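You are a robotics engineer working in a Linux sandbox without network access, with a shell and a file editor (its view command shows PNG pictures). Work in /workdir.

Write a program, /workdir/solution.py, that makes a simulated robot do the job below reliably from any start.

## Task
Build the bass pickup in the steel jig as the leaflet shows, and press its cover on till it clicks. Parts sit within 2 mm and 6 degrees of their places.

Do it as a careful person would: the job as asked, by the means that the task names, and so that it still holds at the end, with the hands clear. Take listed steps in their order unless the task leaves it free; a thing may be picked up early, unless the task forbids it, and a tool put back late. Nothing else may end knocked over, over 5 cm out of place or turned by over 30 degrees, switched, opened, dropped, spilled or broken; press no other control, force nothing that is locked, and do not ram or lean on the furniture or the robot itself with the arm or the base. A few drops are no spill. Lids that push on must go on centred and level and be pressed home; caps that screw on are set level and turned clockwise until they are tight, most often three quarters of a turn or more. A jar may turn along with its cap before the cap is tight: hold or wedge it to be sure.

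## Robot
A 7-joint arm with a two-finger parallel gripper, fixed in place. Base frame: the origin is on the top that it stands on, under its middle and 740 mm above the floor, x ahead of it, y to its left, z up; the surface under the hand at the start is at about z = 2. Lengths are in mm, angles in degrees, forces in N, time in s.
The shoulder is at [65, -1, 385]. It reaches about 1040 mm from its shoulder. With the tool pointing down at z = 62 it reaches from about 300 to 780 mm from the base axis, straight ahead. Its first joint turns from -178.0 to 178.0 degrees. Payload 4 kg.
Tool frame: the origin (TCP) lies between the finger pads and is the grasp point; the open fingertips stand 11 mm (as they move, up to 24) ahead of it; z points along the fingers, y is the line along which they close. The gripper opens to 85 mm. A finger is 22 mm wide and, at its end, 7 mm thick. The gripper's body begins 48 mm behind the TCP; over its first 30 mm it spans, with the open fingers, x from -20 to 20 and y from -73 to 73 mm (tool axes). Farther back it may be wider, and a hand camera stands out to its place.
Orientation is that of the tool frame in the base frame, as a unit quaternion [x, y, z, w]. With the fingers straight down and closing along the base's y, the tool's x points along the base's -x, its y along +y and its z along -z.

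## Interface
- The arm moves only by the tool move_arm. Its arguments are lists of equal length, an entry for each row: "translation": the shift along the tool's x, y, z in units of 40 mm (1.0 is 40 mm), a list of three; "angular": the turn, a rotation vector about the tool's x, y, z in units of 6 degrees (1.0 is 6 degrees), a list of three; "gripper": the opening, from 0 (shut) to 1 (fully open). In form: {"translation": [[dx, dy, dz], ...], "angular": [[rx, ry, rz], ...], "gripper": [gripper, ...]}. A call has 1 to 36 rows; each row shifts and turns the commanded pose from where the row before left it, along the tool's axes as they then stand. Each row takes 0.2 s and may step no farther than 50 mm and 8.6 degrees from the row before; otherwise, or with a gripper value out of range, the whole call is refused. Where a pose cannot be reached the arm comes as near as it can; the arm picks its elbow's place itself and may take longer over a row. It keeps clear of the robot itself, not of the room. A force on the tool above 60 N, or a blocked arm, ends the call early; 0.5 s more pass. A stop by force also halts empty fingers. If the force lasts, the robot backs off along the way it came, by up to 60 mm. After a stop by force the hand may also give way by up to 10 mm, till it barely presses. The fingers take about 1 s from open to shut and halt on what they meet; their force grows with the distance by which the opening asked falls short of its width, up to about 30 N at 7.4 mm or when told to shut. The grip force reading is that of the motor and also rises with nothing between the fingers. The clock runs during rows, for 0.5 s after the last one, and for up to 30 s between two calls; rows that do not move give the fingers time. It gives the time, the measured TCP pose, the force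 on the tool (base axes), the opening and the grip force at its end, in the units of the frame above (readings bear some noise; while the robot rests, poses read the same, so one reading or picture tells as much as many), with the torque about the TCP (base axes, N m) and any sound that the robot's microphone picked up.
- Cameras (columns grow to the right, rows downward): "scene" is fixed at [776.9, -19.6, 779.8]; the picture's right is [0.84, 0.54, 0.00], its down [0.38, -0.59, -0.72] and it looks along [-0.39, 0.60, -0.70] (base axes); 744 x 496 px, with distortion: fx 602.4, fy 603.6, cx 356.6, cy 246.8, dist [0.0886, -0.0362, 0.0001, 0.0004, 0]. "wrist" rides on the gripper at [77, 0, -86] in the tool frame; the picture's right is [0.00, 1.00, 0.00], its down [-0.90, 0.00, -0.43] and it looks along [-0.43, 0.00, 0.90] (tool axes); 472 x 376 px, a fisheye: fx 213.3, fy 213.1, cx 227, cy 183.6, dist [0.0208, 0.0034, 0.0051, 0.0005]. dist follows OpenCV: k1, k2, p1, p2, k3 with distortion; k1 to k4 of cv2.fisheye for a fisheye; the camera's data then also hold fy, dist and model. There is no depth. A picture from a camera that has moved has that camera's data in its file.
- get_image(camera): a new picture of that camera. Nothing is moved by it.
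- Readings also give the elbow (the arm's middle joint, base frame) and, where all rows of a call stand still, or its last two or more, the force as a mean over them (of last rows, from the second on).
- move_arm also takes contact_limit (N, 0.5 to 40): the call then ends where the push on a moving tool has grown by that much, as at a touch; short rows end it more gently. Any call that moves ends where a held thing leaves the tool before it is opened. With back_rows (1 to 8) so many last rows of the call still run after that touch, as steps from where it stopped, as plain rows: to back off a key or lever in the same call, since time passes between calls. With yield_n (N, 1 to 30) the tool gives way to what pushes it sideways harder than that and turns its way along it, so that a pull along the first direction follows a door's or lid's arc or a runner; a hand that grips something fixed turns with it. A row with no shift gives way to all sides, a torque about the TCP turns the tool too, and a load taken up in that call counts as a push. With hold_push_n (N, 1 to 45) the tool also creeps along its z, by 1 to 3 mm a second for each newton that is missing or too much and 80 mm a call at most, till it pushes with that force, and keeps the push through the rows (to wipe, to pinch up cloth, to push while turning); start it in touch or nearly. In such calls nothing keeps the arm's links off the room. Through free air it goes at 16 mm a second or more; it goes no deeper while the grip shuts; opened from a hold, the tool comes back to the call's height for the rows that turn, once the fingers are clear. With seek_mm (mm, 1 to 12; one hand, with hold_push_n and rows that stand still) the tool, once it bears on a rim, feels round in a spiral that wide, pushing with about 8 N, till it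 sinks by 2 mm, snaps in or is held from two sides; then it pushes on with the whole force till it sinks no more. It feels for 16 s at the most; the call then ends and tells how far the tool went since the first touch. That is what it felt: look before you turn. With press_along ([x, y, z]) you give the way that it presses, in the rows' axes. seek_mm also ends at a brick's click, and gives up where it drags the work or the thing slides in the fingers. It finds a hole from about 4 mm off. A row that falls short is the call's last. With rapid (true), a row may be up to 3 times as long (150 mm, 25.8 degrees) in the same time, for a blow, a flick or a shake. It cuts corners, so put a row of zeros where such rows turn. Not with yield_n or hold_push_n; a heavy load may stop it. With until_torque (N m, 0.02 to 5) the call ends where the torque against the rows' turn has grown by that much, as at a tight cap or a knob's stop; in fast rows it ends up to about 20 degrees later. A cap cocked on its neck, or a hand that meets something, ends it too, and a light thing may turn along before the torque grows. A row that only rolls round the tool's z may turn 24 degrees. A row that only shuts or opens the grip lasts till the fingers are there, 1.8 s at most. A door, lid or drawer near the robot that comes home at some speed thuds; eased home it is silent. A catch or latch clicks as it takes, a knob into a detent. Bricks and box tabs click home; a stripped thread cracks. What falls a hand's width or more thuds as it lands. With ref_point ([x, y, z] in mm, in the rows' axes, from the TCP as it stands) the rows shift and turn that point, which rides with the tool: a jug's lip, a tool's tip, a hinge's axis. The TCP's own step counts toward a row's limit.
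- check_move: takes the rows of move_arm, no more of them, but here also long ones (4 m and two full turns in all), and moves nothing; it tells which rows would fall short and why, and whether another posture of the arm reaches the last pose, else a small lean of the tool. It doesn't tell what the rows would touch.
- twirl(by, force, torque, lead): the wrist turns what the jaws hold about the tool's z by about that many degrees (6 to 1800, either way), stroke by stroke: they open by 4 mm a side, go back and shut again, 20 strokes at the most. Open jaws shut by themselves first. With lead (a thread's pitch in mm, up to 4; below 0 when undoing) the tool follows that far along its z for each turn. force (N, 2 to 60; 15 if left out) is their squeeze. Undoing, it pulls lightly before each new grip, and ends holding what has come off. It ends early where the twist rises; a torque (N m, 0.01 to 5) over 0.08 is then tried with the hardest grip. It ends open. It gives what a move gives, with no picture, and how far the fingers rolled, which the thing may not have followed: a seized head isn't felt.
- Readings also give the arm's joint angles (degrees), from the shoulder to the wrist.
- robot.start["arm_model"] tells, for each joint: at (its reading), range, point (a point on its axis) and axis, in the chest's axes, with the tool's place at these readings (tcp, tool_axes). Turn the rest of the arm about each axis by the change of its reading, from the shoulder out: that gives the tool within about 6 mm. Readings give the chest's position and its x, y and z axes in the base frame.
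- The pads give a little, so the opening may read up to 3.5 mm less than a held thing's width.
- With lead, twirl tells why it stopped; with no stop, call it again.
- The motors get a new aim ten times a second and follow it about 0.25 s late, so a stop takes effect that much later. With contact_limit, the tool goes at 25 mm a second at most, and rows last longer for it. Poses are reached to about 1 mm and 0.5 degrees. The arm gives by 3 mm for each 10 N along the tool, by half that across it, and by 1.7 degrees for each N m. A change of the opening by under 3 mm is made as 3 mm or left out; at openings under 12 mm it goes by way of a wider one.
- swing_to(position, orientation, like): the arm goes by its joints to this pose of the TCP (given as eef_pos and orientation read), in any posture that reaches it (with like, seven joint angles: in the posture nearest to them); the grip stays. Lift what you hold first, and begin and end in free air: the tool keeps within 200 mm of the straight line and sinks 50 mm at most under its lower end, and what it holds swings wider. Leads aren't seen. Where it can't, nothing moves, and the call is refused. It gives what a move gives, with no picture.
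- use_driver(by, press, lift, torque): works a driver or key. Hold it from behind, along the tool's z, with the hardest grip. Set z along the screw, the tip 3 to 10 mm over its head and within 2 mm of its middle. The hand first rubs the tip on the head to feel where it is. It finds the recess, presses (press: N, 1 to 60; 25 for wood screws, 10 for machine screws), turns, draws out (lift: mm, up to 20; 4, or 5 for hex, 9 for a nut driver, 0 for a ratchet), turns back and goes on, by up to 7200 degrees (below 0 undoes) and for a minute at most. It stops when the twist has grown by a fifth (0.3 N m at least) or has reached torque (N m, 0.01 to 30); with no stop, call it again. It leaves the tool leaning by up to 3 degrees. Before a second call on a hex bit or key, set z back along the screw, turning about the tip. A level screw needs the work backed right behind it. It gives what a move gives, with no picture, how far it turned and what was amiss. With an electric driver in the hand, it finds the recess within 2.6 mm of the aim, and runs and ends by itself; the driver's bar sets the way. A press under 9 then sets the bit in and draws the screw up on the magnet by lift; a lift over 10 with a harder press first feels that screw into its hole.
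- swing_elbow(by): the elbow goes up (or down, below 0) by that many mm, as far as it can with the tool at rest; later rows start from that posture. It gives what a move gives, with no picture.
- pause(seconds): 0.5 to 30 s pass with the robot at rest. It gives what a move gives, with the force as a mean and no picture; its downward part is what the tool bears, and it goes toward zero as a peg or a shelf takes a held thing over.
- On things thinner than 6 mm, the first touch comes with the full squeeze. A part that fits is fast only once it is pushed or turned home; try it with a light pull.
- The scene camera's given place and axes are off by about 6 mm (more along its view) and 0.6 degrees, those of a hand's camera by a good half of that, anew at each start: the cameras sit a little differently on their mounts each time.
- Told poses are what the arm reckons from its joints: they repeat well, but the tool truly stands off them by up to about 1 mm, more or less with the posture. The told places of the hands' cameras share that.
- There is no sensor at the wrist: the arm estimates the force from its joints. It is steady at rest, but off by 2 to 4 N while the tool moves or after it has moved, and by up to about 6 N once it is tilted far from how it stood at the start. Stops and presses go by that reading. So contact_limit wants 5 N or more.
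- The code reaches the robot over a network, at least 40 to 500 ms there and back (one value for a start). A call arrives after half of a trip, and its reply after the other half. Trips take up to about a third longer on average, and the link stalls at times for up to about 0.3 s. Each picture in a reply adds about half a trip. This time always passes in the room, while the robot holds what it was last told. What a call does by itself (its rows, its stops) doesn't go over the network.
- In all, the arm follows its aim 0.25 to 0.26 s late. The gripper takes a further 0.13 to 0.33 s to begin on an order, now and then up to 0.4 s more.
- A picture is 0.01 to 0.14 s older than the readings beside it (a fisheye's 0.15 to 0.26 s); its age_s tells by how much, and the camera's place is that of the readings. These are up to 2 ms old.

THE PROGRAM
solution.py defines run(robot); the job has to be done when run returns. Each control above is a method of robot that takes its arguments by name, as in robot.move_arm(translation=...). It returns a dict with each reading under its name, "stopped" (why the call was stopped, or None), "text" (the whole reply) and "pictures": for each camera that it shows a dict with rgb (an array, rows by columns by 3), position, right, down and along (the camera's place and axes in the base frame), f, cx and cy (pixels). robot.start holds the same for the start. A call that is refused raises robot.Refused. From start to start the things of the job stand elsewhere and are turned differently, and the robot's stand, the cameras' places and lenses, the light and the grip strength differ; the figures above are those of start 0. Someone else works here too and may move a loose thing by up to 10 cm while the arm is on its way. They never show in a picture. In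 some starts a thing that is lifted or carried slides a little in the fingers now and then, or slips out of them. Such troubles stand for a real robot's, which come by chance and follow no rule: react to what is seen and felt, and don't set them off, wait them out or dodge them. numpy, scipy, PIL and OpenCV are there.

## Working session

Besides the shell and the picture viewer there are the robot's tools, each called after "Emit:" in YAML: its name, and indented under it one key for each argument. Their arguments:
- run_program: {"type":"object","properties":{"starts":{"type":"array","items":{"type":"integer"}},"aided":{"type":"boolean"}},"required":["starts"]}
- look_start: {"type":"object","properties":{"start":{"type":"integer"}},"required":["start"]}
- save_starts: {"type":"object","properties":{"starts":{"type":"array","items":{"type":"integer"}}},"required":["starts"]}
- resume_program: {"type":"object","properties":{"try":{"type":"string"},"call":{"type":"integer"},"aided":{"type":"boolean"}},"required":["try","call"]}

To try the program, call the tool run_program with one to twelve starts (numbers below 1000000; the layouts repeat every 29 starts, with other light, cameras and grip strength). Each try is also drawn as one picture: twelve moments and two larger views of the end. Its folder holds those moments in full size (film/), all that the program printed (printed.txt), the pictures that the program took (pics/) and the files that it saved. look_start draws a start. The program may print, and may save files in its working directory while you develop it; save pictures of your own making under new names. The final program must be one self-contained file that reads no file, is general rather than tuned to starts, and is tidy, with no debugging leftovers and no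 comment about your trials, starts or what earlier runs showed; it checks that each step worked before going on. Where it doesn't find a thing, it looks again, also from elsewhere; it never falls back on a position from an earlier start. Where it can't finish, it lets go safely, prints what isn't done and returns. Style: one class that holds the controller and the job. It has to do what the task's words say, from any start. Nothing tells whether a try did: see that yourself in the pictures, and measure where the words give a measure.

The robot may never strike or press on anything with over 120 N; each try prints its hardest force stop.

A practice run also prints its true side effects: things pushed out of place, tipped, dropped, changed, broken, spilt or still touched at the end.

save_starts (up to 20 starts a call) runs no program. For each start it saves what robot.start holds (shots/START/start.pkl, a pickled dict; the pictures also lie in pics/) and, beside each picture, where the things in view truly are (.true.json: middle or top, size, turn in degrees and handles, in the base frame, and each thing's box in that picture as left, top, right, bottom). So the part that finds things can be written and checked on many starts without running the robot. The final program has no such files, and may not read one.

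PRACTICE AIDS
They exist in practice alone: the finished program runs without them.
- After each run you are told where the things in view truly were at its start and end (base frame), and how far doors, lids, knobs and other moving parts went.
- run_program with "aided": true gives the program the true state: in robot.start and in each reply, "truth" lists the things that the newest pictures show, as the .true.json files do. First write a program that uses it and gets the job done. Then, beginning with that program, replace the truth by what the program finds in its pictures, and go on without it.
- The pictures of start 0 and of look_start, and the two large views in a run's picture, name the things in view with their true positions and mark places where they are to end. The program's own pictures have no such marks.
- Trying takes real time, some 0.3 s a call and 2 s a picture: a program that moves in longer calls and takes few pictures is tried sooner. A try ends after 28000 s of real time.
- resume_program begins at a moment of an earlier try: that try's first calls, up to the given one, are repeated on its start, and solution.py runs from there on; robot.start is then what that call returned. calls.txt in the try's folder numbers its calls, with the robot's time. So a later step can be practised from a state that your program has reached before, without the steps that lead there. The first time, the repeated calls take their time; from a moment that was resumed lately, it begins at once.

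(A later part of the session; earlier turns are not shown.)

```bash
cd /workdir && for s in 71 74; do echo == $s; grep -v "  move" runs/016_start$s/dbg.txt | grep -vE " jig | hold " | cut -c1-260 | head -60; done
```

```text
== 71
16  inspected 0.81 [347.96 611.15  16.07] 0.3942225216685006
16 STEP magnet 1 39.8
18  sighted magnet 0.91 [-0.32 -0.09  0.44 -0.26 -0.42  0.31]
18  grasp [  0.62   0.   -22.02  -0.    -5.     0.  ] 45.0 5
26  seat magnet drop 0.0 gap 2.2 [ 0.31  0.42  0.08  0.62  3.24 -0.88]
29  seated 0.79 [ 1.49  0.2  -0.17  0.    0.02  0.12]
30  felt 0.0 1.0
30 STEP plate 1 67.1
32  sighted plate 0.89 [ 0.35  0.1   0.11 -0.13 -0.   -0.08]
32  grasp [  12.04   -0.    -17.57   -0.      0.   -180.  ] 65.0 43
37 SETBACK the fingers missed the plate
50 survey plate 263,590,17 t10 0.47; cover 323,781,19 t0 0.52; coil 448,517,9 t0 0.69; coil 418,673,18 t0 0.66; pole 214,490,19 t2 0.66; pole 176,659,12 t1 0.59; pole 181,560,11 t2 0.54; pole 202,459,19 t2 0.51; pole 187,356,11 t2 0.51; pole 329,725,20 t2 0.46
50 STEP plate 1 99.5
52  sighted plate 0.87 [-0.2   0.08 -0.22  0.15  0.81  0.04]
52  grasp [-28.03  -0.   -16.88   0.    -0.     0.  ] 58.0 62
57 SETBACK the fingers missed the plate
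70 survey plate 264,591,16 t11 0.47; cover 323,781,18 t0 0.72; coil 418,673,17 t0 0.71; coil 448,517,9 t0 0.65; pole 185,355,10 t0 0.64; pole 175,659,11 t2 0.62; pole 181,560,11 t3 0.61; pole 202,459,18 t2 0.53; pole 214,490,19 t3 0.52; pole 286,471,18 t2 0.45
70 STEP plate 1 143.1
72  sighted plate 0.87 [-0.39  0.33  0.32 -0.3   0.09 -0.1 ]
74  sighted plate 0.86 [ 0.3  -0.34  0.35  0.56 -0.15  0.02]
74  grasp [ -0.4   -1.56 -18.4   -4.     5.    -0.17] 58.0 115
80 SETBACK the fingers missed the plate
93 survey plate 322,781,20 t20 0.15; cover 280,609,18 t4 0.19; coil 418,673,17 t0 0.69; coil 448,516,9 t0 0.66; pole 215,490,19 t2 0.63; pole 181,560,10 t1 0.59; pole 186,356,11 t0 0.57; pole 175,659,11 t3 0.56; pole 202,459,18 t1 0.50; pole 329,725,19 t1 0.44
93 STEP plate 1 189.1
93 SETBACK there is no room to grasp the plate
106 survey plate 323,781,26 t7 0.21; cover 283,578,7 t1 0.16; coil 419,673,17 t1 0.67; coil 449,517,8 t0 0.66; pole 175,659,10 t3 0.62; pole 181,560,11 t3 0.58; pole 185,355,10 t1 0.58; pole 202,459,18 t1 0.53; pole 214,490,19 t2 0.49; pole 329,725,20 t2 0.48;
106 STEP plate 1 217.9
106 SETBACK there is no room to grasp the plate
119 survey plate 323,781,24 t8 0.25; cover 280,609,18 t4 0.18; coil 419,673,17 t0 0.69; coil 449,517,8 t0 0.62; pole 215,490,19 t1 0.61; pole 181,560,10 t2 0.59; pole 175,659,11 t3 0.56; pole 202,459,18 t1 0.51; pole 186,355,10 t3 0.50; pole 329,725,19 t0 0.45
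119 STEP plate 1 247.2
119 SETBACK there is no room to grasp the plate
132 survey plate 323,781,25 t7 0.18; cover 282,614,5 t4 0.19; coil 448,517,9 t0 0.66; coil 419,673,18 t2 0.61; pole 186,355,10 t0 0.65; pole 176,659,11 t3 0.59; pole 181,560,10 t1 0.58; pole 203,459,19 t0 0.51; pole 215,490,19 t1 0.49; lying pole 355,331,6 t0 
132 STEP plate 1 277.3
132 SETBACK there is no room to grasp the plate
145 survey plate 321,781,20 t17 0.19; cover 283,575,6 t4 0.14; coil 448,516,9 t0 0.64; coil 418,673,18 t0 0.63; pole 215,490,19 t2 0.63; pole 181,560,11 t2 0.61; pole 187,356,11 t2 0.57; pole 176,659,11 t2 0.56; pole 202,459,18 t2 0.51; pole 287,471,19 t0 0.40
145 STEP plate 1 307.7
145 SETBACK there is no room to grasp the plate
158 survey plate 322,782,24 t5 0.22; cover 282,577,6 t0 0.16; coil 419,674,16 t0 0.70; coil 449,516,8 t0 0.65; pole 174,659,10 t4 0.60; pole 186,356,10 t0 0.59; pole 180,560,10 t4 0.58; lying pole 355,331,7 t0 0.53; pole 214,490,19 t3 0.50; pole 202,459,19 t2 
158 STEP plate 1 337.4
160   elbow [ 90  82   9  31  39  57 -95] 354.2 None
161  sighted plate 0.47 [-0.24  1.01 -1.98  8.09  1.85 -1.12]
161 SETBACK the plate is not where it was
164   elbow [ 43  31 -21 119  20  32  11] 363.8 None
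175 survey cover 323,781,19 t0 0.75; coil 418,673,18 t1 0.68; coil 448,517,9 t0 0.64; pole 214,490,19 t1 0.61; pole 176,659,12 t0 0.58; pole 186,356,11 t1 0.52; pole 181,560,10 t1 0.51; pole 202,459,19 t2 0.48; lying pole 357,331,7 t0 0.46; pole 329,725,20 t1 
175 STEP plate 1 377.4
175 SETBACK no plate was found
188 survey plate 323,781,25 t6 0.23; cover 282,577,7 t0 0.17; coil 418,673,17 t0 0.75; coil 448,517,9 t0 0.67; pole 175,659,11 t2 0.63; pole 180,560,11 t3 0.63; pole 185,355,10 t0 0.61; pole 214,490,19 t1 0.55; pole 202,459,18 t2 0.54; lying pole 354,331,6 t0 
188 STEP plate 1 407.3
188 SETBACK there is no room to grasp the plate
== 74
16  inspected 0.83 [412.59 559.37  16.83] 0.4363859297476869
16 STEP magnet 1 36.3
18  sighted magnet 0.89 [-0.62 -0.3   0.59  0.72 -0.41 -0.07]
18  grasp [  0.62  -0.   -22.02   0.    -5.    -0.  ] 45.0 6
26  seat magnet drop 0.0 gap 1.8 [ 0.49  0.04 -0.32 -0.33  3.15  0.08]
29  seated 0.85 [ 1.45 -0.46 -0.12  0.    0.03  0.32]
30  felt -0.5 0.5
30 STEP plate 1 58.2
32  sighted plate 0.86 [-0.62  0.39  0.69  0.94 -0.21 -0.03]
32  grasp [  0.     0.   -16.56  -0.     0.    -0.  ] 65.0 34
36 SETBACK the fingers missed the plate
49 survey plate 288,544,11 t1 0.52; cover 289,760,18 t0 0.82; coil 375,682,16 t2 0.74; coil 194,576,15 t12 0.61; pole 178,480,11 t1 0.64; pole 176,394,11 t1 0.61; pole 175,664,11 t0 0.60; pole 449,422,11 t2 0.55; pole 432,748,18 t4 0.53; pole 325,449,19 t1 0.5
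49 STEP plate 1 83.0
51  sighted plate 0.89 [-0.24 -0.01  0.71  1.08 -0.11 -0.04]
51  grasp [ 28.     0.   -15.72   0.    -0.     0.  ] 65.0 48
56 SETBACK the fingers missed the plate
69 survey plate 288,761,22 t6 0.18; cover 305,525,4 t5 0.18; coil 375,682,18 t0 0.73; coil 193,576,15 t13 0.60; pole 175,665,11 t2 0.63; pole 178,480,10 t2 0.63; pole 449,421,11 t0 0.59; pole 175,393,10 t2 0.58; pole 325,449,18 t1 0.57; pole 227,329,11 t1 0.52
69 STEP plate 1 122.8
71  sighted plate 0.53 [ -0.88   1.93  -0.83 -13.4   -1.38  -0.5 ]
73  sighted plate 0.48 [ 1.2  -0.85 -1.29 12.27 -1.09  1.03]
73 SETBACK the plate is not where it was
86 survey plate 287,760,19 t23 0.17; cover 0,843,-12 t34 0.31; coil 375,682,15 t3 0.70; coil 193,576,14 t12 0.57; pole 178,480,10 t3 0.60; pole 174,664,10 t2 0.58; pole 449,421,10 t3 0.55; pole 324,449,18 t1 0.53; pole 176,393,10 t1 0.52; pole 436,749,12 t1 0.
86 STEP plate 1 155.1
88  sighted plate 0.46 [-2.05  2.53 -0.39  0.88  7.18 -4.08]
88 SETBACK the plate is not where it was
101 survey plate 290,761,26 t6 0.16; cover 304,532,10 t19 0.15; coil 375,682,17 t0 0.72; coil 192,576,13 t13 0.58; pole 174,665,10 t0 0.59; pole 449,421,10 t2 0.57; pole 178,480,10 t1 0.56; pole 175,393,9 t3 0.53; pole 325,449,17 t1 0.53; pole 226,329,10 t3 0.
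101 STEP plate 1 183.6
103  sighted plate 0.54 [  0.91   0.9   -1.88 -14.98  -2.65  -0.43]
105  sighted plate 0.53 [ 1.23 -0.4  -2.4  12.96 -0.52  0.97]
107  sighted plate 0.53 [ -1.27   0.34  -0.82 -12.19  -0.67  -1.14]
107 SETBACK the plate could not be made out
120   elbow [ 58  73 -19  32   8  52  26] 219.9 None
121 survey plate 287,760,18 t22 0.16; cover -9,839,-18 t34 0.33; coil 376,682,16 t2 0.69; coil 193,576,15 t13 0.54; pole 176,393,11 t3 0.60; pole 450,421,10 t1 0.54; pole 325,449,19 t0 0.53; pole 437,750,11 t1 0.53; pole 388,321,11 t1 0.50; pole 226,329,10 t3 
121 STEP plate 1 219.9
123  sighted plate 0.48 [-1.74  1.79 -0.13  0.65  8.46 -3.99]
123 SETBACK the plate is not where it was
136 survey cover 289,761,18 t0 0.75; coil 376,682,16 t0 0.71; coil 193,576,15 t12 0.57; pole 449,422,11 t2 0.61; pole 226,329,11 t1 0.58; pole 175,665,11 t2 0.58; pole 177,480,10 t2 0.55; pole 324,450,18 t0 0.54; pole 431,748,19 t0 0.47; pole 175,393,10 t3 0.4
136 STEP plate 1 249.2
136 SETBACK no plate was found
149 survey plate 285,760,15 t19 0.16; cover -8,842,-13 t27 0.22; coil 375,682,17 t2 0.71; coil 193,576,15 t13 0.53; pole 177,480,9 t2 0.56; pole 175,393,10 t4 0.56; pole 437,749,11 t2 0.54; pole 175,665,11 t2 0.51; pole 450,421,10 t1 0.51; pole 389,320,10 t1 0
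149 STEP plate 1 274.4
151  sighted plate 0.55 [-2.73  3.7   5.9   3.52 11.87 -4.21]
151  grasp [  23.12   -2.57  -16.6    74.49  -11.17 -159.75] 65.0 188
155 SETBACK there is no room to set the plate down
168 survey cover -10,819,21 t53 0.17; coil 376,682,16 t1 0.69; coil 193,576,15 t12 0.61; pole 174,665,11 t2 0.61; pole 178,480,10 t0 0.60; pole 324,450,18 t1 0.55; pole 448,422,11 t2 0.54; pole 175,393,10 t3 0.54; pole 431,748,19 t3 0.50; pole 226,329,11 t2 0.
168 STEP plate 1 310.2
168 SETBACK there is no room to set the plate down
181 survey cover -1,844,-12 t34 0.29; coil 376,682,15 t3 0.66; coil 193,576,14 t12 0.52; pole 449,422,10 t1 0.59; pole 178,480,10 t2 0.59; pole 437,750,11 t2 0.56; pole 173,665,9 t2 0.54; pole 176,394,10 t1 0.50; pole 324,449,19 t0 0.48; pole 389,321,11 t1 0.3
181 STEP plate 1 335.4
181 SETBACK there is no room to set the plate down
194 survey cover 6,816,24 t11 0.20; coil 376,681,14 t0 0.63; coil 193,575,14 t14 0.56; pole 174,664,10 t2 0.60; pole 324,449,19 t0 0.57; pole 178,480,10 t2 0.56; pole 449,422,11 t2 0.56; pole 175,393,10 t2 0.49; pole 431,748,19 t1 0.44; pole 226,328,10 t2 0.41
194 STEP plate 1 359.9
194 SETBACK there is no room to set the plate down
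```

```bash
cd /workdir; cat dev/lib.py dev/tg.py dev/vcalls.py dev/ed.py
```

```text
import sys,glob,pickle,os
ROOT='/workdir/'; DBG=[]
def load(upto='z'):
    src='\n\n'.join(open(f).read() for f in sorted(glob.glob(ROOT+'src/*.py')) if os.path.basename(f)[0]<=upto)
    open(ROOT+'tmp/_all.py','w').write(src)
    g={'dbg':lambda *a: DBG.append(a)}; exec(compile(src,ROOT+'tmp/_all.py','exec'),g); return g
globals().update({k:v for k,v in load().items() if not k.startswith('__')})
NAMES={'pickup jig':'jig','bar magnet':'magnet','base plate':'plate','wound coil':'coil','pole piece':'pole','bass pickup cover':'cover','blue job board':'board'}
def true_pose(t):
    k=NAMES[t['name']]; dz={'jig':-7,'plate':-4.5,'board':-4}.get(k,0)
    return shift(*t['centre'])@turn('z',t['yaw'])@shift(0,0,dz)
def crop(view,pts_cam,box,z=6,col=(0,0,255)):
    x0,y0,x1,y1=box
    im=cv2.resize(np.ascontiguousarray(view.lens['rgb'][y0:y1,x0:x1,::-1]),None,fx=z,fy=z,interpolation=cv2.INTER_CUBIC)
    for p in project(view.lens,pts_cam): cv2.circle(im,(int((p[0]-x0+.5)*z),int((p[1]-y0+.5)*z)),1,col,-1)
    return im
def tile(ims,n):
    h=max(i.shape[0] for i in ims); w=max(i.shape[1] for i in ims)
    ims=[np.pad(i,((0,h-i.shape[0]),(0,w-i.shape[1]),(0,0))) for i in ims]
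    while len(ims)%n: ims.append(ims[0]*0)
    return np.vstack([np.hstack(ims[i:i+n]) for i in range(0,len(ims),n)])
import json
def layout(s):
    things=[]
    for f in sorted(glob.glob(ROOT+f'shots/{s%29}/**/*.true.json',recursive=True)):
        for t in json.load(open(f))['things']:
            t={k:v for k,v in t.items() if k in('name','centre','size','yaw','tilt')}
            if t not in things: things.append(t)
    return things
def true_board(things):
    m=[t for t in things if t['name']=='bar magnet'][0]
    return shift(*m['centre'][:2],6)@turn('z',m['yaw'])@shift(165,-70)
def tap(path):
    out=[]
    with open(path,'rb') as f:
        while True:
            try: n,kw,r=pickle.load(f)
            except EOFError: return out
            if isinstance(r,dict) and r.get('pictures'):
                for p in r['pictures'].values(): p['rgb']=cv2.imdecode(p['rgb'],1)
            out.append((n,kw,r))
def tap_views(path):
    vs=[]
    for i,(n,kw,r) in enumerate(tap(path)):
        if not isinstance(r,dict): continue
        if 'eef_pos' in r: last=r
        if n=='get_image' and 'wrist' in r['pictures']: vs.append(make_view(r['pictures']['wrist'],last)); vs[-1].call=i; vs[-1].truth=r.get('truth')
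    return vs
def surveys(only=None):
    for d in sorted(glob.glob(ROOT+'runs/*_start*')):
        run_,s=d.split('/')[-1].split('_start'); s=int(s)
        if only and s not in only: continue
        if run_=='008': vs=[make_view(l[1],l[2]) for l in pickle.load(open(d+'/shots.pkl','rb'))[0][:6]]
        elif run_>='009' and os.path.exists(d+'/tap.pkl'): vs=tap_views(d+'/tap.pkl')[:6]
        else: continue
        if len(vs)<6: continue
        c=d+'/mount.npy'
        if not os.path.exists(c): np.save(c,calibrate(vs))
        m=np.load(c)
        for v in vs: v.mount=m
        yield s,vs
class Fake:
    def __init__(s,start): s.start=start
def offline(s,vs):
    c=ROOT+f'tmp/job{s}.pkl'
    st=pickle.load(open(ROOT+f'shots/{s%29}/start.pkl','rb')); j=PickupBuilder(Fake(st))
    if os.path.exists(c): j.__dict__.update(pickle.load(open(c,'rb'))); return j
    it=iter(vs); j.look=lambda: next(it); j.travel=lambda *a: True; j.inspect_jig=lambda: None; j.mount=vs[0].mount
    j.board=find_board(st['pictures'].values()); j.survey(); del j.look,j.travel,j.inspect_jig
    pickle.dump({k:v for k,v in j.__dict__.items() if k in('board','area','suspects','jig','loose','mount')},open(c,'wb'))
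    return j
_V={}
def run_dir(name): return glob.glob(ROOT+f'runs/{name}*')[0]
def run_views(name):
    if name not in _V: _V[name]={v.call:v for v in tap_views(run_dir(name)+'/tap.pkl')}
    return _V[name]
def state(name,call):
    """the builder as it stood at the newest STEP at or before the call (or the first)"""
    d=run_dir(name); cs=sorted(int(f.split('_')[-1][:-4]) for f in glob.glob(d+'/state_*.pkl')); c=max([k for k in cs if k<=call] or cs[:1])
    s=int(d.split('start')[-1]); j=PickupBuilder(Fake(pickle.load(open(ROOT+f'shots/{s%29}/start.pkl','rb'))))
    j.__dict__.update(pickle.load(open(d+f'/state_{c}.pkl','rb'))); j.area=chart(j.board,380,320,2); j.suspects=j.suspects.astype(np.float32)
    for v in run_views(name).values(): v.mount=j.mount
    return j
def survey_views(name,call):
    V=run_views(name); vs=[V[c] for c in sorted(V) if c<=call][-6:]
    for v in vs: v.colours=colours(v)
    return vs
from lib import *
np.set_printoptions(precision=0,suppress=True,linewidth=200)
def show(j,p,g):
    if g is None: return 'NONE'
    base=face_up(p.pose) if p.look!='lying coil' else grip_frames(p)[0][0]
    t=inverse(base)@g.tool
    if g.width>80: base=base@turn('z',90); t=inverse(base)@g.tool
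    half=np.abs(inverse(base)[:3,:3]@p.pose[:3,:3]).round(3)@SHAPES[p.look].half
    b=bite(g.tool[None],base,half)
    seat=j.plan_seating(p.kind,g.hold,g.width,j.heights(p))[0] if p.look in STEPS else -1
    return '%s c%.0f seat%.0f lean%.0f/%.0f roll%.0f along%.0f bite%.1f/%.1f w%.0f/%.0f'%(p.look,g.cost,seat,np.degrees(np.arccos(-g.tool[2,2])),np.degrees(np.arcsin(t[2,0])),np.degrees(np.arcsin(t[2,1])),t[0,3]+20*t[0,2],b[0][0],b[1][0],g.width,g.opening)
if __name__=='__main__':
    j=state(sys.argv[1],int(sys.argv[2]))
    for p in j.loose:
        if p.kind==sys.argv[3]: print(p.pose[:3,3],round(tilt(p.pose)),show(j,p,j.plan_grasp(p)))
from lib import *
# usage: vcalls.py run call... [-b x0,y0,x1,y1] [-z zoom] [-n cols]
a=sys.argv[1:]; box=(116,90,356,330); z=2; n=3
for f in('-b','-z','-n'):
    if f in a:
        i=a.index(f); v=a[i+1]; del a[i:i+2]
        if f=='-b': box=tuple(map(int,v.split(',')))
        elif f=='-z': z=float(v)
        else: n=int(v)
d=glob.glob(ROOT+f'runs/{a[0]}*')[0]
V={v.call:v for v in tap_views(d+'/tap.pkl')}
if len(a)==1: print(list(V)); sys.exit()
ims=[]
for c in map(int,a[1:]):
    c=min(V,key=lambda k:abs(k-c)) if c>=0 else sorted(V)[c]
    im=cv2.resize(np.ascontiguousarray(V[c].lens['rgb'][box[1]:box[3],box[0]:box[2],::-1]),None,fx=z,fy=z,interpolation=cv2.INTER_CUBIC)
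    cv2.putText(im,str(c),(5,20),0,0.7,(0,255,255),2); ims.append(im)
cv2.imwrite(ROOT+'tmp/a.png',tile(ims,n))
def sub(f,a,b):
    f='/workdir/src/'+f; s=open(f).read(); assert s.count(a)==1,(f,s.count(a),a); open(f,'w').write(s.replace(a,b))
```

```bash
cd /workdir && sed -n '/^30 STEP/,/^38 /p' runs/016_start71/dbg.txt | cut -c1-250; sed -n '/^50 STEP/,/^58 /p' runs/016_start71/dbg.txt | cut -c1-250;  sed -n '/^70 STEP/,/^81 /p' runs/016_start71/dbg.txt | cut -c1-250; echo;  sed -n '/^30 STEP/,/^37 /p' runs/016_start74/dbg.txt | cut -c1-250; sed -n '/^49 STEP/,/^57 /p' runs/016_start74/dbg.txt | cut -c1-250; cd dev; python vcalls.py 016_start71 32 52 74 87 -b 60,40,412,376 -z 1.6 -n 2
```

```text
30 STEP plate 1 67.1
31   move 7 [270.42 576.65  79.49] [ 0.03  0.87  0.3   0.16  0.01 -0.28] [ 68  65  10  59 -24  63  34] 69.6 64.8 [-1.6, 0.0, 1.3]   
32  sighted plate 0.89 [ 0.35  0.1   0.11 -0.13 -0.   -0.08]
32  grasp [  12.04   -0.    -17.57   -0.      0.   -180.  ] 65.0 43
33   move 4 [263.6  576.93  49.35] [ 0.02 -0.52  1.3   0.04  0.02 -0.28] [ 68  68  10  60 -24  60  34] 72.2 64.8 [1.9, -0.5, 1.3]   
34   move 6 [260.43 577.23  35.71] [ 0.47 -0.05  0.12  0.03  0.01 -0.37] [ 68  69   9  60 -24  59  34] 74.3 64.8 [1.2, 0.3, 1.6]   
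35   move 1 [260.42 577.37  35.68] [ 2.17 -1.92 -5.89 -0.05  0.27 -0.12] [ 69  68  11  60 -26  59  35] 76.4 37.5 [-1.3, -1.8, 8.3]   
36   move 1 [260.42 577.37  35.68] [ 1.67 -1.85 -5.79 -0.21  0.28 -0.12] [ 69  68  11  60 -26  59  35] 78.4 65.7 [-0.7, -2.8, 0.1]   
37   move 6 [269.36 577.09  76.44] [-0.65  0.51  2.61  0.24 -0.23 -0.04] [ 68  66  11  59 -25  63  34] 81.2 65.1 [1.7, 0.0, -1.3]   
37 SETBACK the fingers missed the plate
38   move 5 [269.31 576.88 105.65] [-0.68  0.02  1.19  0.17 -0.16 -0.03] [ 68  63  11  59 -24  66  33] 83.1 65.7 [0.2, -1.5, -0.7]   
50 STEP plate 1 99.5
51   move 8 [272.7  561.23  78.61] [ 0.34 -0.29  0.27 -0.06  0.33  0.25] [ 69  62  12  66 -24  57  35] 112.9 57.4 [1.0, 0.4, 0.3]   
52  sighted plate 0.87 [-0.2   0.08 -0.22  0.15  0.81  0.04]
52  grasp [-28.03  -0.   -16.88   0.    -0.     0.  ] 58.0 62
53   move 4 [267.04 561.8   48.36] [ 0.31  0.04  0.56 -0.33  0.38 -0.05] [ 69  65  11  65 -24  56  35] 116.1 57.4 [-0.3, -0.6, 0.6]   
54   move 6 [264.42 562.05  34.61] [ 0.49  0.4  -0.79 -0.1  -0.04 -0.01] [ 69  67  11  65 -24  55  34] 118.2 57.7 [-1.0, -2.1, 4.8]   
55   move 1 [264.59 562.18  34.82] [ 2.15  1.6  -6.64  0.2   0.53  0.02] [ 69  66  10  64 -24  56  35] 120.7 24.5 [3.7, -1.0, 12.4]   
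56   move 1 [264.59 562.18  34.82] [ 1.84  1.54 -6.53  0.28  0.47  0.19] [ 69  66  10  64 -24  56  35] 122.8 58.3 [1.6, -0.9, 1.2]   
57   move 6 [272.99 561.98  75.92] [ 0.29 -0.36  2.43  0.   -0.31  0.19] [ 69  63  11  64 -23  59  33] 125.0 58.3 [1.5, -1.3, -1.9]   
57 SETBACK the fingers missed the plate
58   move 5 [272.75 562.07 105.23] [-0.7  -0.27  1.72  0.   -0.22  0.14] [ 69  61  11  64 -22  62  33] 126.9 58.3 [-0.4, -1.3, 0.1]   
70 STEP plate 1 143.1
71   move 6 [271.08 571.22  79.87] [ 0.83 -0.48  0.4  -0.27 -0.01  0.11] [ 70  60   9  71 -21  48  35] 155.6 57.4 [-0.8, -0.5, 2.5]   
72  sighted plate 0.87 [-0.39  0.33  0.32 -0.3   0.09 -0.1 ]
73   move 2 [271.35 590.86  79.79] [-0.13 -0.05  0.8   0.04  0.09  0.04] [ 71  62  10  67 -21  51  33] 157.7 57.4 [1.2, -0.8, 1.3]   
74  sighted plate 0.86 [ 0.3  -0.34  0.35  0.56 -0.15  0.02]
74  grasp [ -0.4   -1.56 -18.4   -4.     5.    -0.17] 58.0 115
75   move 4 [268.47 591.27  49.42] [ 0.1  -0.13  0.35 -0.12  0.18  0.17] [ 71  64   9  67 -23  48  35] 160.1 57.4 [0.8, 0.1, 1.9]   
76   move 6 [266.69 591.35  35.53] [ 0.81 -0.19  0.42 -0.12  0.18  0.17] [ 71  66   9  67 -23  47  35] 162.2 57.4 [0.4, -0.6, 2.9]   
77   move 1 [266.64 591.61  35.43] [ 0.1   0.76 -0.86 -0.09 -0.37 -0.01] [ 71  66   9  66 -23  48  35] 163.9 0.0 [1.3, -0.5, 2.5]  stopped in row 1: the held thing left the tool; the commande 
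78   move 1 [266.64 591.61  35.43] [ 0.69  0.32 -0.86 -0.01 -0.29 -0.01] [ 71  66   9  66 -23  48  35] 165.1 0.0 [1.5, -0.1, 2.9]   
79   move 1 [266.78 591.78  35.69] [-0.25 -0.83  0.28  0.25 -0.13 -0.08] [ 70  66   9  66 -23  48  35] 167.2 57.7 [0.1, 0.2, 1.4]   
80   move 6 [271.6  591.48  75.31] [ 0.02  0.43  0.26  0.17 -0.09 -0.06] [ 70  62   9  66 -22  51  34] 169.3 58.0 [1.2, -0.2, -0.1]   
80 SETBACK the fingers missed the plate
81   move 5 [271.72 591.49 105.22] [ 0.09  0.22  0.4   0.12 -0.06 -0.04] [ 70  60  10  66 -21  54  33] 171.2 58.0 [-2.0, -0.8, 1.2]   

30 STEP plate 1 58.2
31   move 9 [286.2  544.13  74.05] [-0.32 -0.91  0.32  0.05  0.04 -0.18] [ 61  59 -11  75  16  46  12] 61.0 65.5 [-1.6, 0.0, 0.6]   
32  sighted plate 0.86 [-0.62  0.39  0.69  0.94 -0.21 -0.03]
32  grasp [  0.     0.   -16.56  -0.     0.    -0.  ] 65.0 34
33   move 4 [287.15 543.47  42.55] [-0.37 -0.16  0.34  0.08 -0.    0.28] [ 61  63 -12  74  16  43  12] 63.1 65.5 [-1.7, -0.3, 0.4]   
34   move 6 [287.29 543.48  28.55] [ 0.33  0.69 -7.64  0.16  0.08  0.28] [ 61  63 -12  74  16  43  12] 65.0 65.5 [1.1, 1.5, 1.8]  stopped in row 6: the force on the tool changed by as much a 
35   move 1 [287.19 543.41  36.19] [ 0.48  0.52 -0.01  0.16  0.08  0.28] [ 61  63 -11  74  16  43  12] 65.8 65.5 [1.3, 1.9, 1.7]   
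36   move 5 [286.98 543.55  76.19] [-0.56  0.11  0.29  0.03  0.14  0.2 ] [ 60  59 -12  74  15  46  12] 67.5 65.5 [-0.9, 0.4, -0.6]   
36 SETBACK the fingers missed the plate
37   move 5 [287.02 543.39 106.1 ] [-0.29  0.18  0.4   0.02  0.1   0.14] [ 60  56 -13  74  15  49  13] 69.3 65.5 [-0.9, 1.4, -2.5]   
49 STEP plate 1 83.0
50   move 7 [285.95 572.13  74.1 ] [-0.02 -0.03 -0.5  -0.19  0.36  0.35] [ 63  62 -11  68  15  49  11] 95.4 65.1 [0.7, 0.3, -1.4]   
51  sighted plate 0.89 [-0.24 -0.01  0.71  1.08 -0.11 -0.04]
51  grasp [ 28.     0.   -15.72   0.    -0.     0.  ] 65.0 48
52   move 4 [287.38 571.88  42.52] [ 0.43 -0.47  0.22  0.03 -0.05 -0.18] [ 62  65 -12  66  15  48  13] 97.5 65.1 [-0.4, 0.2, 0.1]   
53   move 6 [287.48 571.88  28.52] [ 0.33 -0.78 -0.48  0.03 -0.05 -0.18] [ 62  67 -12  66  15  47  12] 99.5 65.1 [0.4, 0.1, 1.5]   
54   move 1 [287.25 571.98  28.67] [ 3.77 -0.63 -7.52  0.18  0.29  0.04] [ 62  66 -12  66  15  47  13] 102.2 0.0 [-2.9, 0.3, 10.0]   
55   move 1 [287.25 571.98  28.67] [ 3.67 -0.63 -7.12  0.18  0.29  0.04] [ 62  66 -12  66  15  47  13] 104.4 65.5 [-2.2, 1.5, 0.8]   
56   move 6 [286.76 573.06  70.81] [-1.29  0.5   2.8  -0.12 -0.21  0.03] [ 62  63 -12  67  15  50  13] 107.0 65.5 [-0.9, 1.0, -0.4]   
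56 SETBACK the fingers missed the plate
57   move 5 [286.93 572.68  99.96] [-1.19  0.14  1.56 -0.08 -0.14  0.02] [ 62  60 -13  67  14  53  13] 108.7 65.5 [-0.6, 0.5, -1.4]   
```

View /workdir/tmp/a.png

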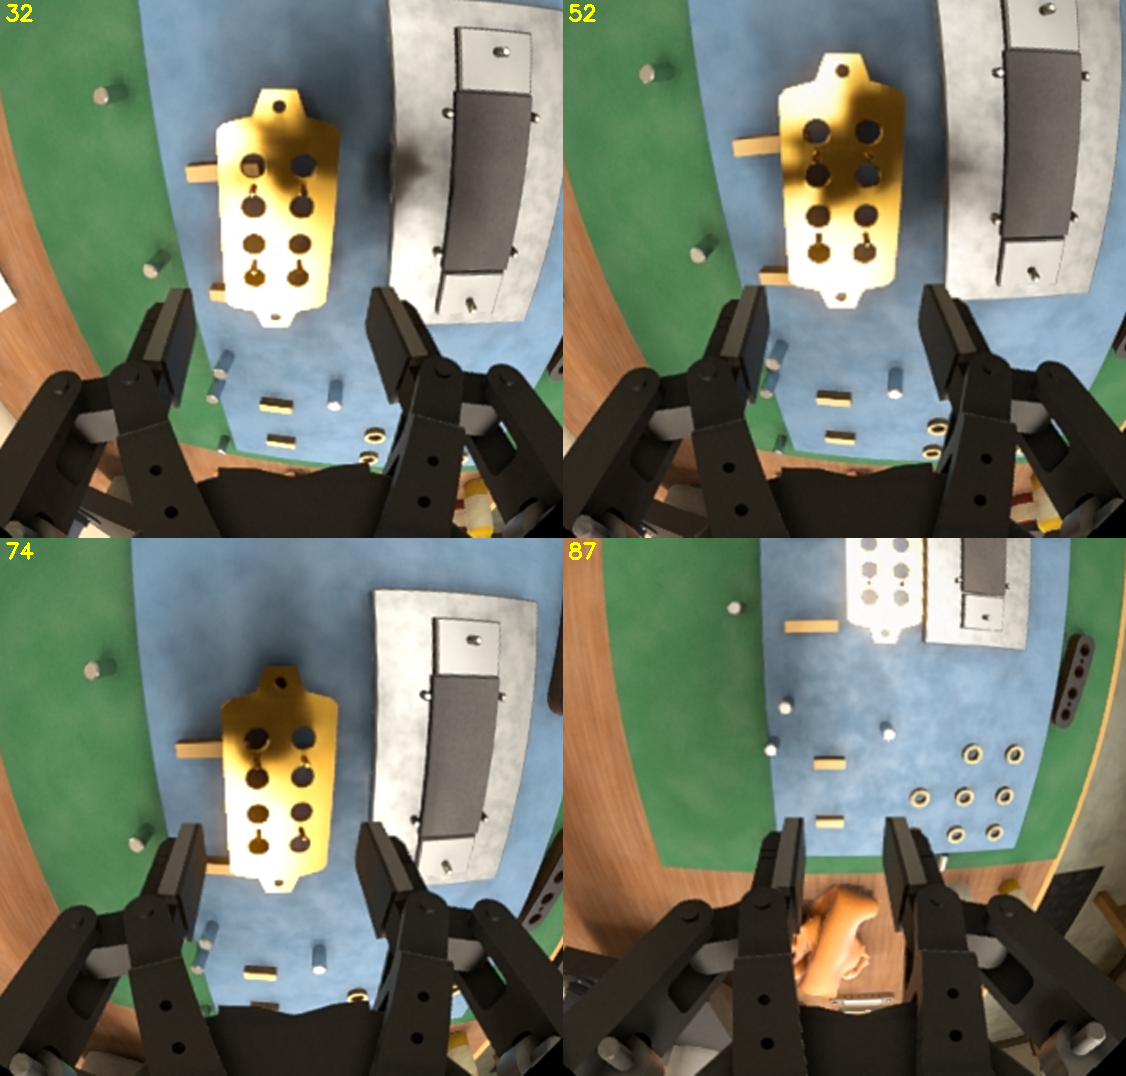

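```bash
cd /workdir && for r in 015_start58 015_start65 016_start69 016_start75 016_start76 016_start79 016_start84 016_start60; do echo == $r; grep -A5 "sighted plate" runs/$r/dbg.txt | cut -c1-200 | grep -v "move 4" | head -14;  grep -E "seat plate" runs/$r/dbg.txt; done
```

```text
== 015_start58
32  sighted plate 0.88 1.0 [-1.48  0.48  0.49  1.39 -0.01  0.03]
32  grasp [  0.03  -0.   -18.29  -0.    -0.     0.  ] 65.0 12
34   move 6 [232.93 480.46  37.8 ] [-0.46 -0.24  0.5  -0.11 -0.07  0.11] [71 56  1 94 -1 29 20] 61.3 65.1 [0.0, 0.5, 1.2]   
35   move 1 [232.86 480.32  37.65] [-0.12  0.03  0.35  0.   -0.13  0.08] [71 56  1 93 -1 29 20] 63.2 51.9 [0.7, 0.3, 0.8]   
36   move 5 [232.87 480.28  62.55] [-0.08  0.13 -0.25 -0.08 -0.01  0.06] [71 53  1 94 -1 32 20] 64.8 51.9 [0.1, -0.3, -0.5]   
40  seat plate drop 0.0 gap -0.3 [ 0.94 -0.72 -0.65  0.2  -0.3   0.09]
== 015_start65
32  sighted plate 0.86 1.0 [-0.28  0.55  1.1  -0.64 -0.29 -0.07]
32  grasp [  27.31    0.    -19.36   -7.85    0.   -179.83] 65.0 29
34   move 6 [181.3  420.72  32.95] [ 0.33  0.63  0.33  0.06  0.07 -0.01] [ 93  57  28 101 -37  37 -53] 68.0 64.8 [0.0, 0.6, 2.0]   
35   move 1 [181.36 420.5   32.87] [-0.43 -1.26 -5.63  0.51  0.11  0.12] [ 93  57  28 101 -37  37 -54] 70.4 24.9 [-1.0, 0.6, 1.5]  stopped in row 1: the held thing left the tool; the commande 
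36   move 1 [181.36 420.5   32.87] [-0.41 -1.68 -5.58  0.49 -0.11 -0.02] [ 93  57  28 101 -37  37 -53] 71.3 24.9 [-2.2, 0.4, 10.6]   
--
53  sighted plate 0.85 1.0 [-0.31  0.17  0.81  0.43 -0.36  0.14]
53  grasp [ 27.36   0.   -19.97  -0.     5.    -0.  ] 65.0 32
55   move 6 [181.8  422.69  33.91] [ 0.31  0.12  0.4  -0.04 -0.17 -0.15] [ 65  56 -13  98  19  35  79] 108.8 65.2 [1.7, 0.7, 3.0]   
56   move 1 [181.71 422.72  33.79] [ 0.62  0.71 -1.93 -0.26 -0.08  0.12] [ 65  56 -12  98  18  35  79] 110.8 38.8 [0.0, 2.2, 4.8]   
57   move 1 [181.59 423.04  34.33] [ 0.46  0.09 -1.29 -0.18 -0.06  0.09] [ 65  56 -12  98  18  35  79] 112.7 65.2 [0.8, 2.0, 0.9]   
--
73  sighted plate 0.89 1.0 [-0.6   0.07  1.21 -0.1   0.11  0.04]
73  grasp [ -29.22    0.    -17.79  -23.49    0.   -178.46] 65.0 24
81  seat plate drop 0.0 gap -0.6 [-0.27 -0.11 -0.63 -0.52  0.07 -0.04]
== 016_start69
51  sighted plate 0.89 [-0.52 -1.16  1.06  0.46  0.09  0.72]
51  grasp [ 20.43   0.   -17.57  -0.    -5.     0.  ] 65.0 46
53   move 6 [243.64 544.47  29.62] [ 0.06 -0.2  -1.75 -0.06  0.14  0.01] [ 83  64   3  76  23  43 -16] 102.0 65.7 [0.0, -1.3, 3.9]   
54   move 1 [243.42 544.54  30.09] [ 1.16 -0.45 -2.02  0.22  0.15  0.09] [ 83  64   3  76  23  43 -16] 104.0 51.9 [-1.4, -0.5, 6.4]   
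55   move 5 [243.14 544.95  55.61] [-0.15  0.38  0.68  0.14 -0.05  0.03] [ 83  61   3  77  23  45 -15] 105.7 51.9 [-1.1, -1.7, 1.2]   
59  seat plate drop 0.0 gap -0.3 [-0.57 -0.5  -0.63 -0.19 -0.3   0.11]
== 016_start75
32  sighted plate 0.85 [-0.28  0.26  0.64  0.93  0.1  -0.09]
32  grasp [ -0.38   0.   -16.52   0.     5.    -0.  ] 65.0 6
34   move 6 [640.89 224.89  29.78] [-0.    0.53 -0.41  0.13  0.08  0.23] [ 11  70 -26  63  37  54  53] 80.9 65.5 [0.8, -0.9, -0.6]   
35   move 1 [641.05 224.92  29.9 ] [ 0.21 -0.08 -1.12  0.01 -0.03  0.  ] [ 11  70 -26  63  37  53  53] 83.3 52.1 [0.9, -0.6, 1.6]   
36   move 5 [641.   225.01  55.23] [-0.21 -0.74 -0.17  0.17 -0.01 -0.  ] [ 11  68 -26  64  36  55  54] 85.3 52.1 [1.5, -1.0, -2.6]   
40  seat plate drop 0.0 gap 0.4 [-0.66  0.37 -0.13  0.4  -0.48  0.31]
== 016_start76
32  sighted plate 0.86 [-0.16 -0.33  0.27  0.94  0.18  0.22]
32  grasp [  0.     0.   -15.64  -0.    -0.    -0.  ] 65.0 2
34   move 6 [255.61 486.49  31.51] [-0.59  0.01 -1.83  0.06 -0.3  -0.17] [ 92  59  16  96  23  24 -12] 60.2 64.7 [0.2, -0.2, 4.4]   
35   move 1 [255.39 486.31  32.02] [ 1.22 -0.77 -2.09  0.11  0.31  0.16] [ 92  59  16  96  23  23 -12] 61.8 51.9 [-1.4, 0.3, 4.7]   
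36   move 5 [254.92 486.67  57.49] [-0.67 -0.06  0.53 -0.    0.14  0.09] [ 91  56  16  97  23  25 -11] 63.4 51.9 [2.1, 2.3, -1.7]   
40  seat plate drop 0.0 gap -0.3 [ 0.73 -0.3  -0.5   0.07 -0.22 -0.15]
== 016_start79
32  sighted plate 0.87 [-0.34  0.58 -0.65 -0.92 -0.55 -0.33]
32  grasp [  0.01   0.   -17.44  -0.    -0.     0.  ] 65.0 8
34   move 6 [232.01 580.11  36.21] [ 0.18 -0.01  0.41 -0.1  -0.14  0.06] [ 78  64  10  70 -12  46  24] 68.8 65.2 [1.4, 1.2, 0.1]   
35   move 1 [232.01 580.17  36.09] [ 0.33  0.6  -0.81  0.09 -0.1  -0.2 ] [ 78  64  10  70 -12  46  24] 70.9 51.9 [1.5, 0.0, 3.0]   
36   move 5 [232.19 580.27  61.33] [-0.27 -0.19 -0.07 -0.1  -0.07 -0.14] [ 78  62  10  70 -11  48  24] 72.7 51.9 [0.4, 1.7, -1.3]   
40  seat plate drop 0.0 gap 0.1 [ 0.78  0.16  0.02 -0.16  0.04  0.09]
== 016_start84
32  sighted plate 0.9 [-0.14 -0.26  1.26 -0.79 -0.16  0.13]
32  grasp [  0.01   0.   -16.58   0.    -0.    -0.  ] 65.0 3
34   move 6 [283.12 530.3   36.26] [ 0.2  -0.23  0.26 -0.26  0.14  0.1 ] [71 61  7 78 -9 39 29] 62.7 64.8 [-0.2, -1.4, -0.1]   
35   move 1 [283.06 530.36  36.18] [ 0.14 -0.06 -0.02 -0.18 -0.06  0.07] [71 61  7 78 -9 39 29] 64.7 51.8 [0.2, -1.4, -0.1]   
36   move 5 [283.04 530.4   61.19] [ 0.6   0.07 -0.71 -0.05  0.04  0.05] [71 58  7 78 -9 42 28] 66.3 51.8 [0.2, -4.3, -0.8]   
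40  seat plate drop 0.0 gap -0.1 [-0.59  0.31 -0.56  0.2  -0.48 -0.06]
== 016_start60
32  sighted plate 0.87 [-0.68  0.69  1.52  0.38 -0.63  0.02]
32  grasp [ 12.78   0.   -17.24   0.   -10.     0.  ] 65.0 12
34   move 6 [416.66 228.32  30.36] [ 0.64  0.21 -0.19 -0.09 -0.29 -0.05] [ 49  56   3 106  38  29  37] 61.4 64.8 [0.8, -2.4, 1.9]   
35   move 1 [416.61 228.52  30.34] [-0.09  0.2  -0.14  0.08  0.1  -0.22] [ 49  56   3 106  38  29  37] 63.2 52.1 [-0.5, -0.3, 1.8]   
36   move 5 [416.67 228.55  55.39] [-0.02 -0.32 -1.08  0.07  0.08 -0.06] [ 48  52   1 107  37  32  39] 64.8 52.1 [0.4, -2.9, 0.7]   
40  seat plate drop 0.0 gap 0.0 [ 0.44 -0.02 -0.31  0.03 -0.29  0.12]
```

```bash
cd /workdir && for s in 76 79 84 69; do echo == $s; grep -v "  move" runs/016_start$s/dbg.txt | grep -vE " jig | hold " | cut -c1-200 | sed -n '/STEP coil 2/,/STEP pole 8/p' | head -30; done
```

```text
== 76
44 STEP coil 2 75.0
46  sighted coil 0.88 [-1.2   0.56  0.59  1.09  0.86 -0.27]
46  grasp [ -2.13   0.   -21.93  -0.    15.    -0.  ] 33.8 9
54  seat coil drop 0.0 gap 1.5 [-0.32  0.3   0.55  0.52 -1.36 -0.09]
57  seated 0.71 [ 0.09 -0.18 -0.1   0.    0.   -0.48]
58  felt -1.3 -0.3
58 STEP coil 1 97.2
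60  sighted coil 0.87 [ 1.19  1.55 -0.71  1.98 -0.49 -0.01]
60  grasp [  10.      0.    -21.37   61.56    0.   -169.14] 33.8 60
64 SETBACK there is no room to set the coil down
77 survey cover 315,694,18 t1 0.63; lying pole 497,320,6 t0 0.68; pole 333,600,19 t0 0.60; pole 466,549,19 t2 0.59; pole 298,631,19 t3 0.54; pole 504,524,10 t0 0.52; pole 371,402,19 t2 0.44; pole 329,
77 STEP coil 1 123.0
77 SETBACK there is no room to set the coil down
90 survey cover 314,696,15 t0 0.52; pole 467,550,17 t0 0.57; pole 505,525,9 t0 0.56; lying pole 495,320,5 t0 0.56; pole 328,344,17 t1 0.50; pole 333,601,16 t3 0.50; pole 371,402,18 t0 0.45; pole 326,2
90 STEP coil 1 143.4
90 SETBACK there is no room to set the coil down
103 survey cover 315,694,18 t2 0.60; pole 504,525,11 t1 0.65; pole 299,631,19 t3 0.65; pole 466,549,19 t2 0.64; pole 333,600,20 t0 0.62; pole 371,403,20 t1 0.57; pole 328,346,19 t1 0.57; pole 326,271,
103 STEP coil 1 164.9
103 SETBACK there is no room to set the coil down
116 survey cover 316,696,18 t1 0.53; lying pole 496,321,5 t0 0.63; pole 333,602,17 t1 0.52; pole 328,345,16 t1 0.50; pole 371,403,16 t1 0.49; pole 467,552,18 t0 0.47; pole 327,271,10 t2 0.45; pole 506
116 STEP coil 1 184.0
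116 SETBACK there is no room to set the coil down
129 survey cover 316,695,18 t1 0.58; lying pole 497,319,5 t0 0.70; pole 299,633,18 t3 0.52; pole 371,402,16 t1 0.51; pole 505,526,9 t0 0.47; pole 466,551,19 t1 0.45; pole 329,345,17 t3 0.41; pole 333,
129 STEP coil 1 202.9
129 SETBACK there is no room to set the coil down
142 survey cover 316,695,18 t0 0.71; lying pole 496,320,6 t0 0.62; pole 334,600,18 t0 0.59; pole 504,526,11 t1 0.54; pole 299,631,18 t1 0.52; pole 371,403,17 t1 0.50; pole 328,345,17 t1 0.49; pole 467
142 STEP coil 1 222.1
142 SETBACK there is no room to set the coil down
155 survey cover 316,695,18 t3 0.54; lying pole 496,319,6 t0 0.74; pole 301,632,18 t3 0.53; pole 328,345,18 t3 0.48; pole 371,402,17 t2 0.48; pole 504,525,10 t1 0.46; pole 467,550,18 t0 0.45; pole 333
155 STEP coil 1 241.7
== 79
44 STEP coil 2 86.7
46  sighted coil 0.64 [-3.91 -1.04 -2.65  1.34  5.12 -0.76]
46  grasp [ -0.    -1.03 -11.97 -27.41  27.41  86.94] 85.0 96
52   elbow [  86   65   15   73   31   39 -104] 106.6 None
55  seat coil drop 0.0 gap 1.2 [ 0.84  0.4   1.05 -0.48  0.23  0.21]
58  seated 0.73 [-0.15 -0.66  0.03  0.02  0.    0.1 ]
59  felt -0.2 0.4
59 STEP coil 1 119.8
61  sighted coil 0.82 [-0.36  0.73  0.06  0.34  0.4  -0.35]
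61  grasp [  10.      0.    -21.37   61.56    0.   -169.14] 33.8 69
65 SETBACK there is no room to set the coil down
70   elbow [46 42 -7 91  7 47 33] 140.3 None
79 survey cover 253,785,17 t0 0.73; pole 179,556,10 t4 0.63; pole 268,674,18 t1 0.59; pole 419,607,19 t2 0.58; pole 443,365,11 t0 0.55; pole 294,427,19 t2 0.54; pole 246,348,18 t6 0.53; pole 319,460,1
79 STEP coil 1 149.8
79 SETBACK there is no room to set the coil down
92 survey cover 253,785,17 t0 0.68; pole 442,366,10 t0 0.58; pole 294,427,18 t2 0.56; pole 179,556,10 t2 0.56; pole 319,461,18 t1 0.53; pole 419,607,19 t1 0.52; pole 353,473,18 t1 0.51; pole 268,674,1
92 STEP coil 1 173.5
92 SETBACK there is no room to set the coil down
105 survey cover 253,785,18 t0 0.74; pole 268,674,18 t2 0.62; pole 442,366,11 t0 0.61; pole 178,555,9 t3 0.59; pole 420,606,18 t4 0.58; pole 246,348,18 t3 0.58; pole 294,426,19 t1 0.58; pole 353,473,1
105 STEP coil 1 198.1
105 SETBACK there is no room to set the coil down
118 survey cover 253,785,18 t0 0.71; pole 442,366,11 t2 0.57; pole 419,607,19 t0 0.56; pole 179,556,10 t2 0.56; pole 294,427,19 t2 0.55; pole 353,473,19 t1 0.54; pole 319,461,19 t1 0.52; pole 246,350,
118 STEP coil 1 221.9
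118 SETBACK there is no room to set the coil down
131 survey cover 253,785,17 t0 0.75; pole 442,366,11 t0 0.63; pole 178,555,10 t2 0.62; pole 268,674,18 t1 0.61; pole 419,606,18 t4 0.60; pole 246,349,18 t2 0.56; pole 294,426,19 t0 0.56; pole 319,460,
131 STEP coil 1 246.8
131 SETBACK there is no room to set the coil down
144 survey cover 253,785,17 t0 0.71; pole 442,365,10 t2 0.58; pole 294,427,18 t2 0.57; pole 179,556,10 t2 0.56; pole 319,461,19 t1 0.53; pole 419,608,20 t1 0.47; pole 353,473,19 t0 0.47; pole 269,674,
144 STEP coil 1 271.8
144 SETBACK there is no room to set the coil down
== 84
44 STEP coil 2 78.5
46  sighted coil 0.89 [-0.54  0.39  0.68 -3.23  0.18 -0.04]
46  grasp [  0.     1.01 -10.23 -11.77  11.77  89.44] 85.0 72
58  seat coil drop 0.0 gap 9.5 [ 0.08  0.76  9.39  2.81 -0.13 -0.23]
62  seat coil drop 0.0 gap 8.0 [-0.04  0.03  7.96  2.94  0.02 -0.08]
66  seat coil drop 0.0 gap 10.3 [ 1.13  1.63 10.1   2.54 -0.21  0.24]
70  seat coil drop 0.0 gap 0.7 [-0.9  -0.07  0.27  0.14 -0.61  0.09]
73  seated 0.71 [-0.53  0.36 -0.06 -0.   -0.01  0.15]
74  felt -0.1 0.9
74 STEP coil 1 120.3
76  sighted coil 0.81 [-0.29  0.29  2.1  -0.16  0.07  0.01]
76  grasp [   5.89   -0.    -22.19   46.59    0.   -173.87] 33.8 54
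80  park [350.22 524.18  37.61] (array([30.  , -0.05,  0.  ]), np.float64(89.90673457219924)) 0.0
84 STEP coil 1 139.3
86  sighted coil 0.83 [-0.08 -0.82  0.88 -0.41 -0.31 -0.08]
86  grasp [  -0.      0.    -24.89   -0.      0.   -180.  ] 33.8 11
94  seat coil drop 5.5 gap 5.4 [ 0.13  0.03  5.31  0.2  -0.08  0.1 ]
97  seated 0.48 [-0.57  0.11 -0.05 -0.   -0.02  0.2 ]
97 STEP coil 1 158.1
99  sighted coil 0.83 [-0.03  0.28  0.21 -0.34 -0.25 -0.22]
99  grasp [  0.    -0.98 -13.16  11.77  11.77 -89.44] 85.0 72
107  seat coil drop 0.0 gap 1.1 [-0.08 -0.08  0.18  2.88 -1.24  0.23]
110  seated 0.6 [-0.03  0.72  0.03  0.   -0.03 -0.14]
111  felt 0.1 0.9
111 STEP pole 8 183.1
== 69
63 STEP coil 2 121.1
65  sighted coil 0.82 [-0.21 -0.14  0.67 -0.5  -0.12 -0.1 ]
65  grasp [ -2.13   0.   -21.93   0.    15.    -0.  ] 33.8 10
73  seat coil drop 0.8 gap 2.7 [ 1.03  0.4   0.94  0.08 -2.49 -0.19]
76  seated 0.81 [-0.23  0.1  -0.03  0.01 -0.02 -0.07]
77  felt -1.1 -0.1
77 STEP coil 1 147.3
79  sighted coil 0.88 [-0.24  0.48 -0.13 -0.39  1.22  0.05]
79  grasp [   5.89    0.    -22.19   46.59    0.   -173.87] 33.8 54
83  park [404.06 587.36  37.11] (array([ 15.01, -25.97,   0.  ]), np.float64(30.024292950878984)) 0.0
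87 STEP coil 1 168.0
89  sighted coil 0.83 [-0.88  0.19  0.77  0.54 -0.07 -0.01]
89  grasp [   0.      0.    -24.89    0.      0.   -180.  ] 33.8 12
97  seat coil drop 7.6 gap 6.3 [ 0.63 -0.03  6.27  0.18 -0.09  0.14]
100  seated 0.68 [ 0.03 -0.81 -0.05  0.01 -0.01 -0.14]
101  felt -0.2 0.9
101 STEP pole 8 190.0
```

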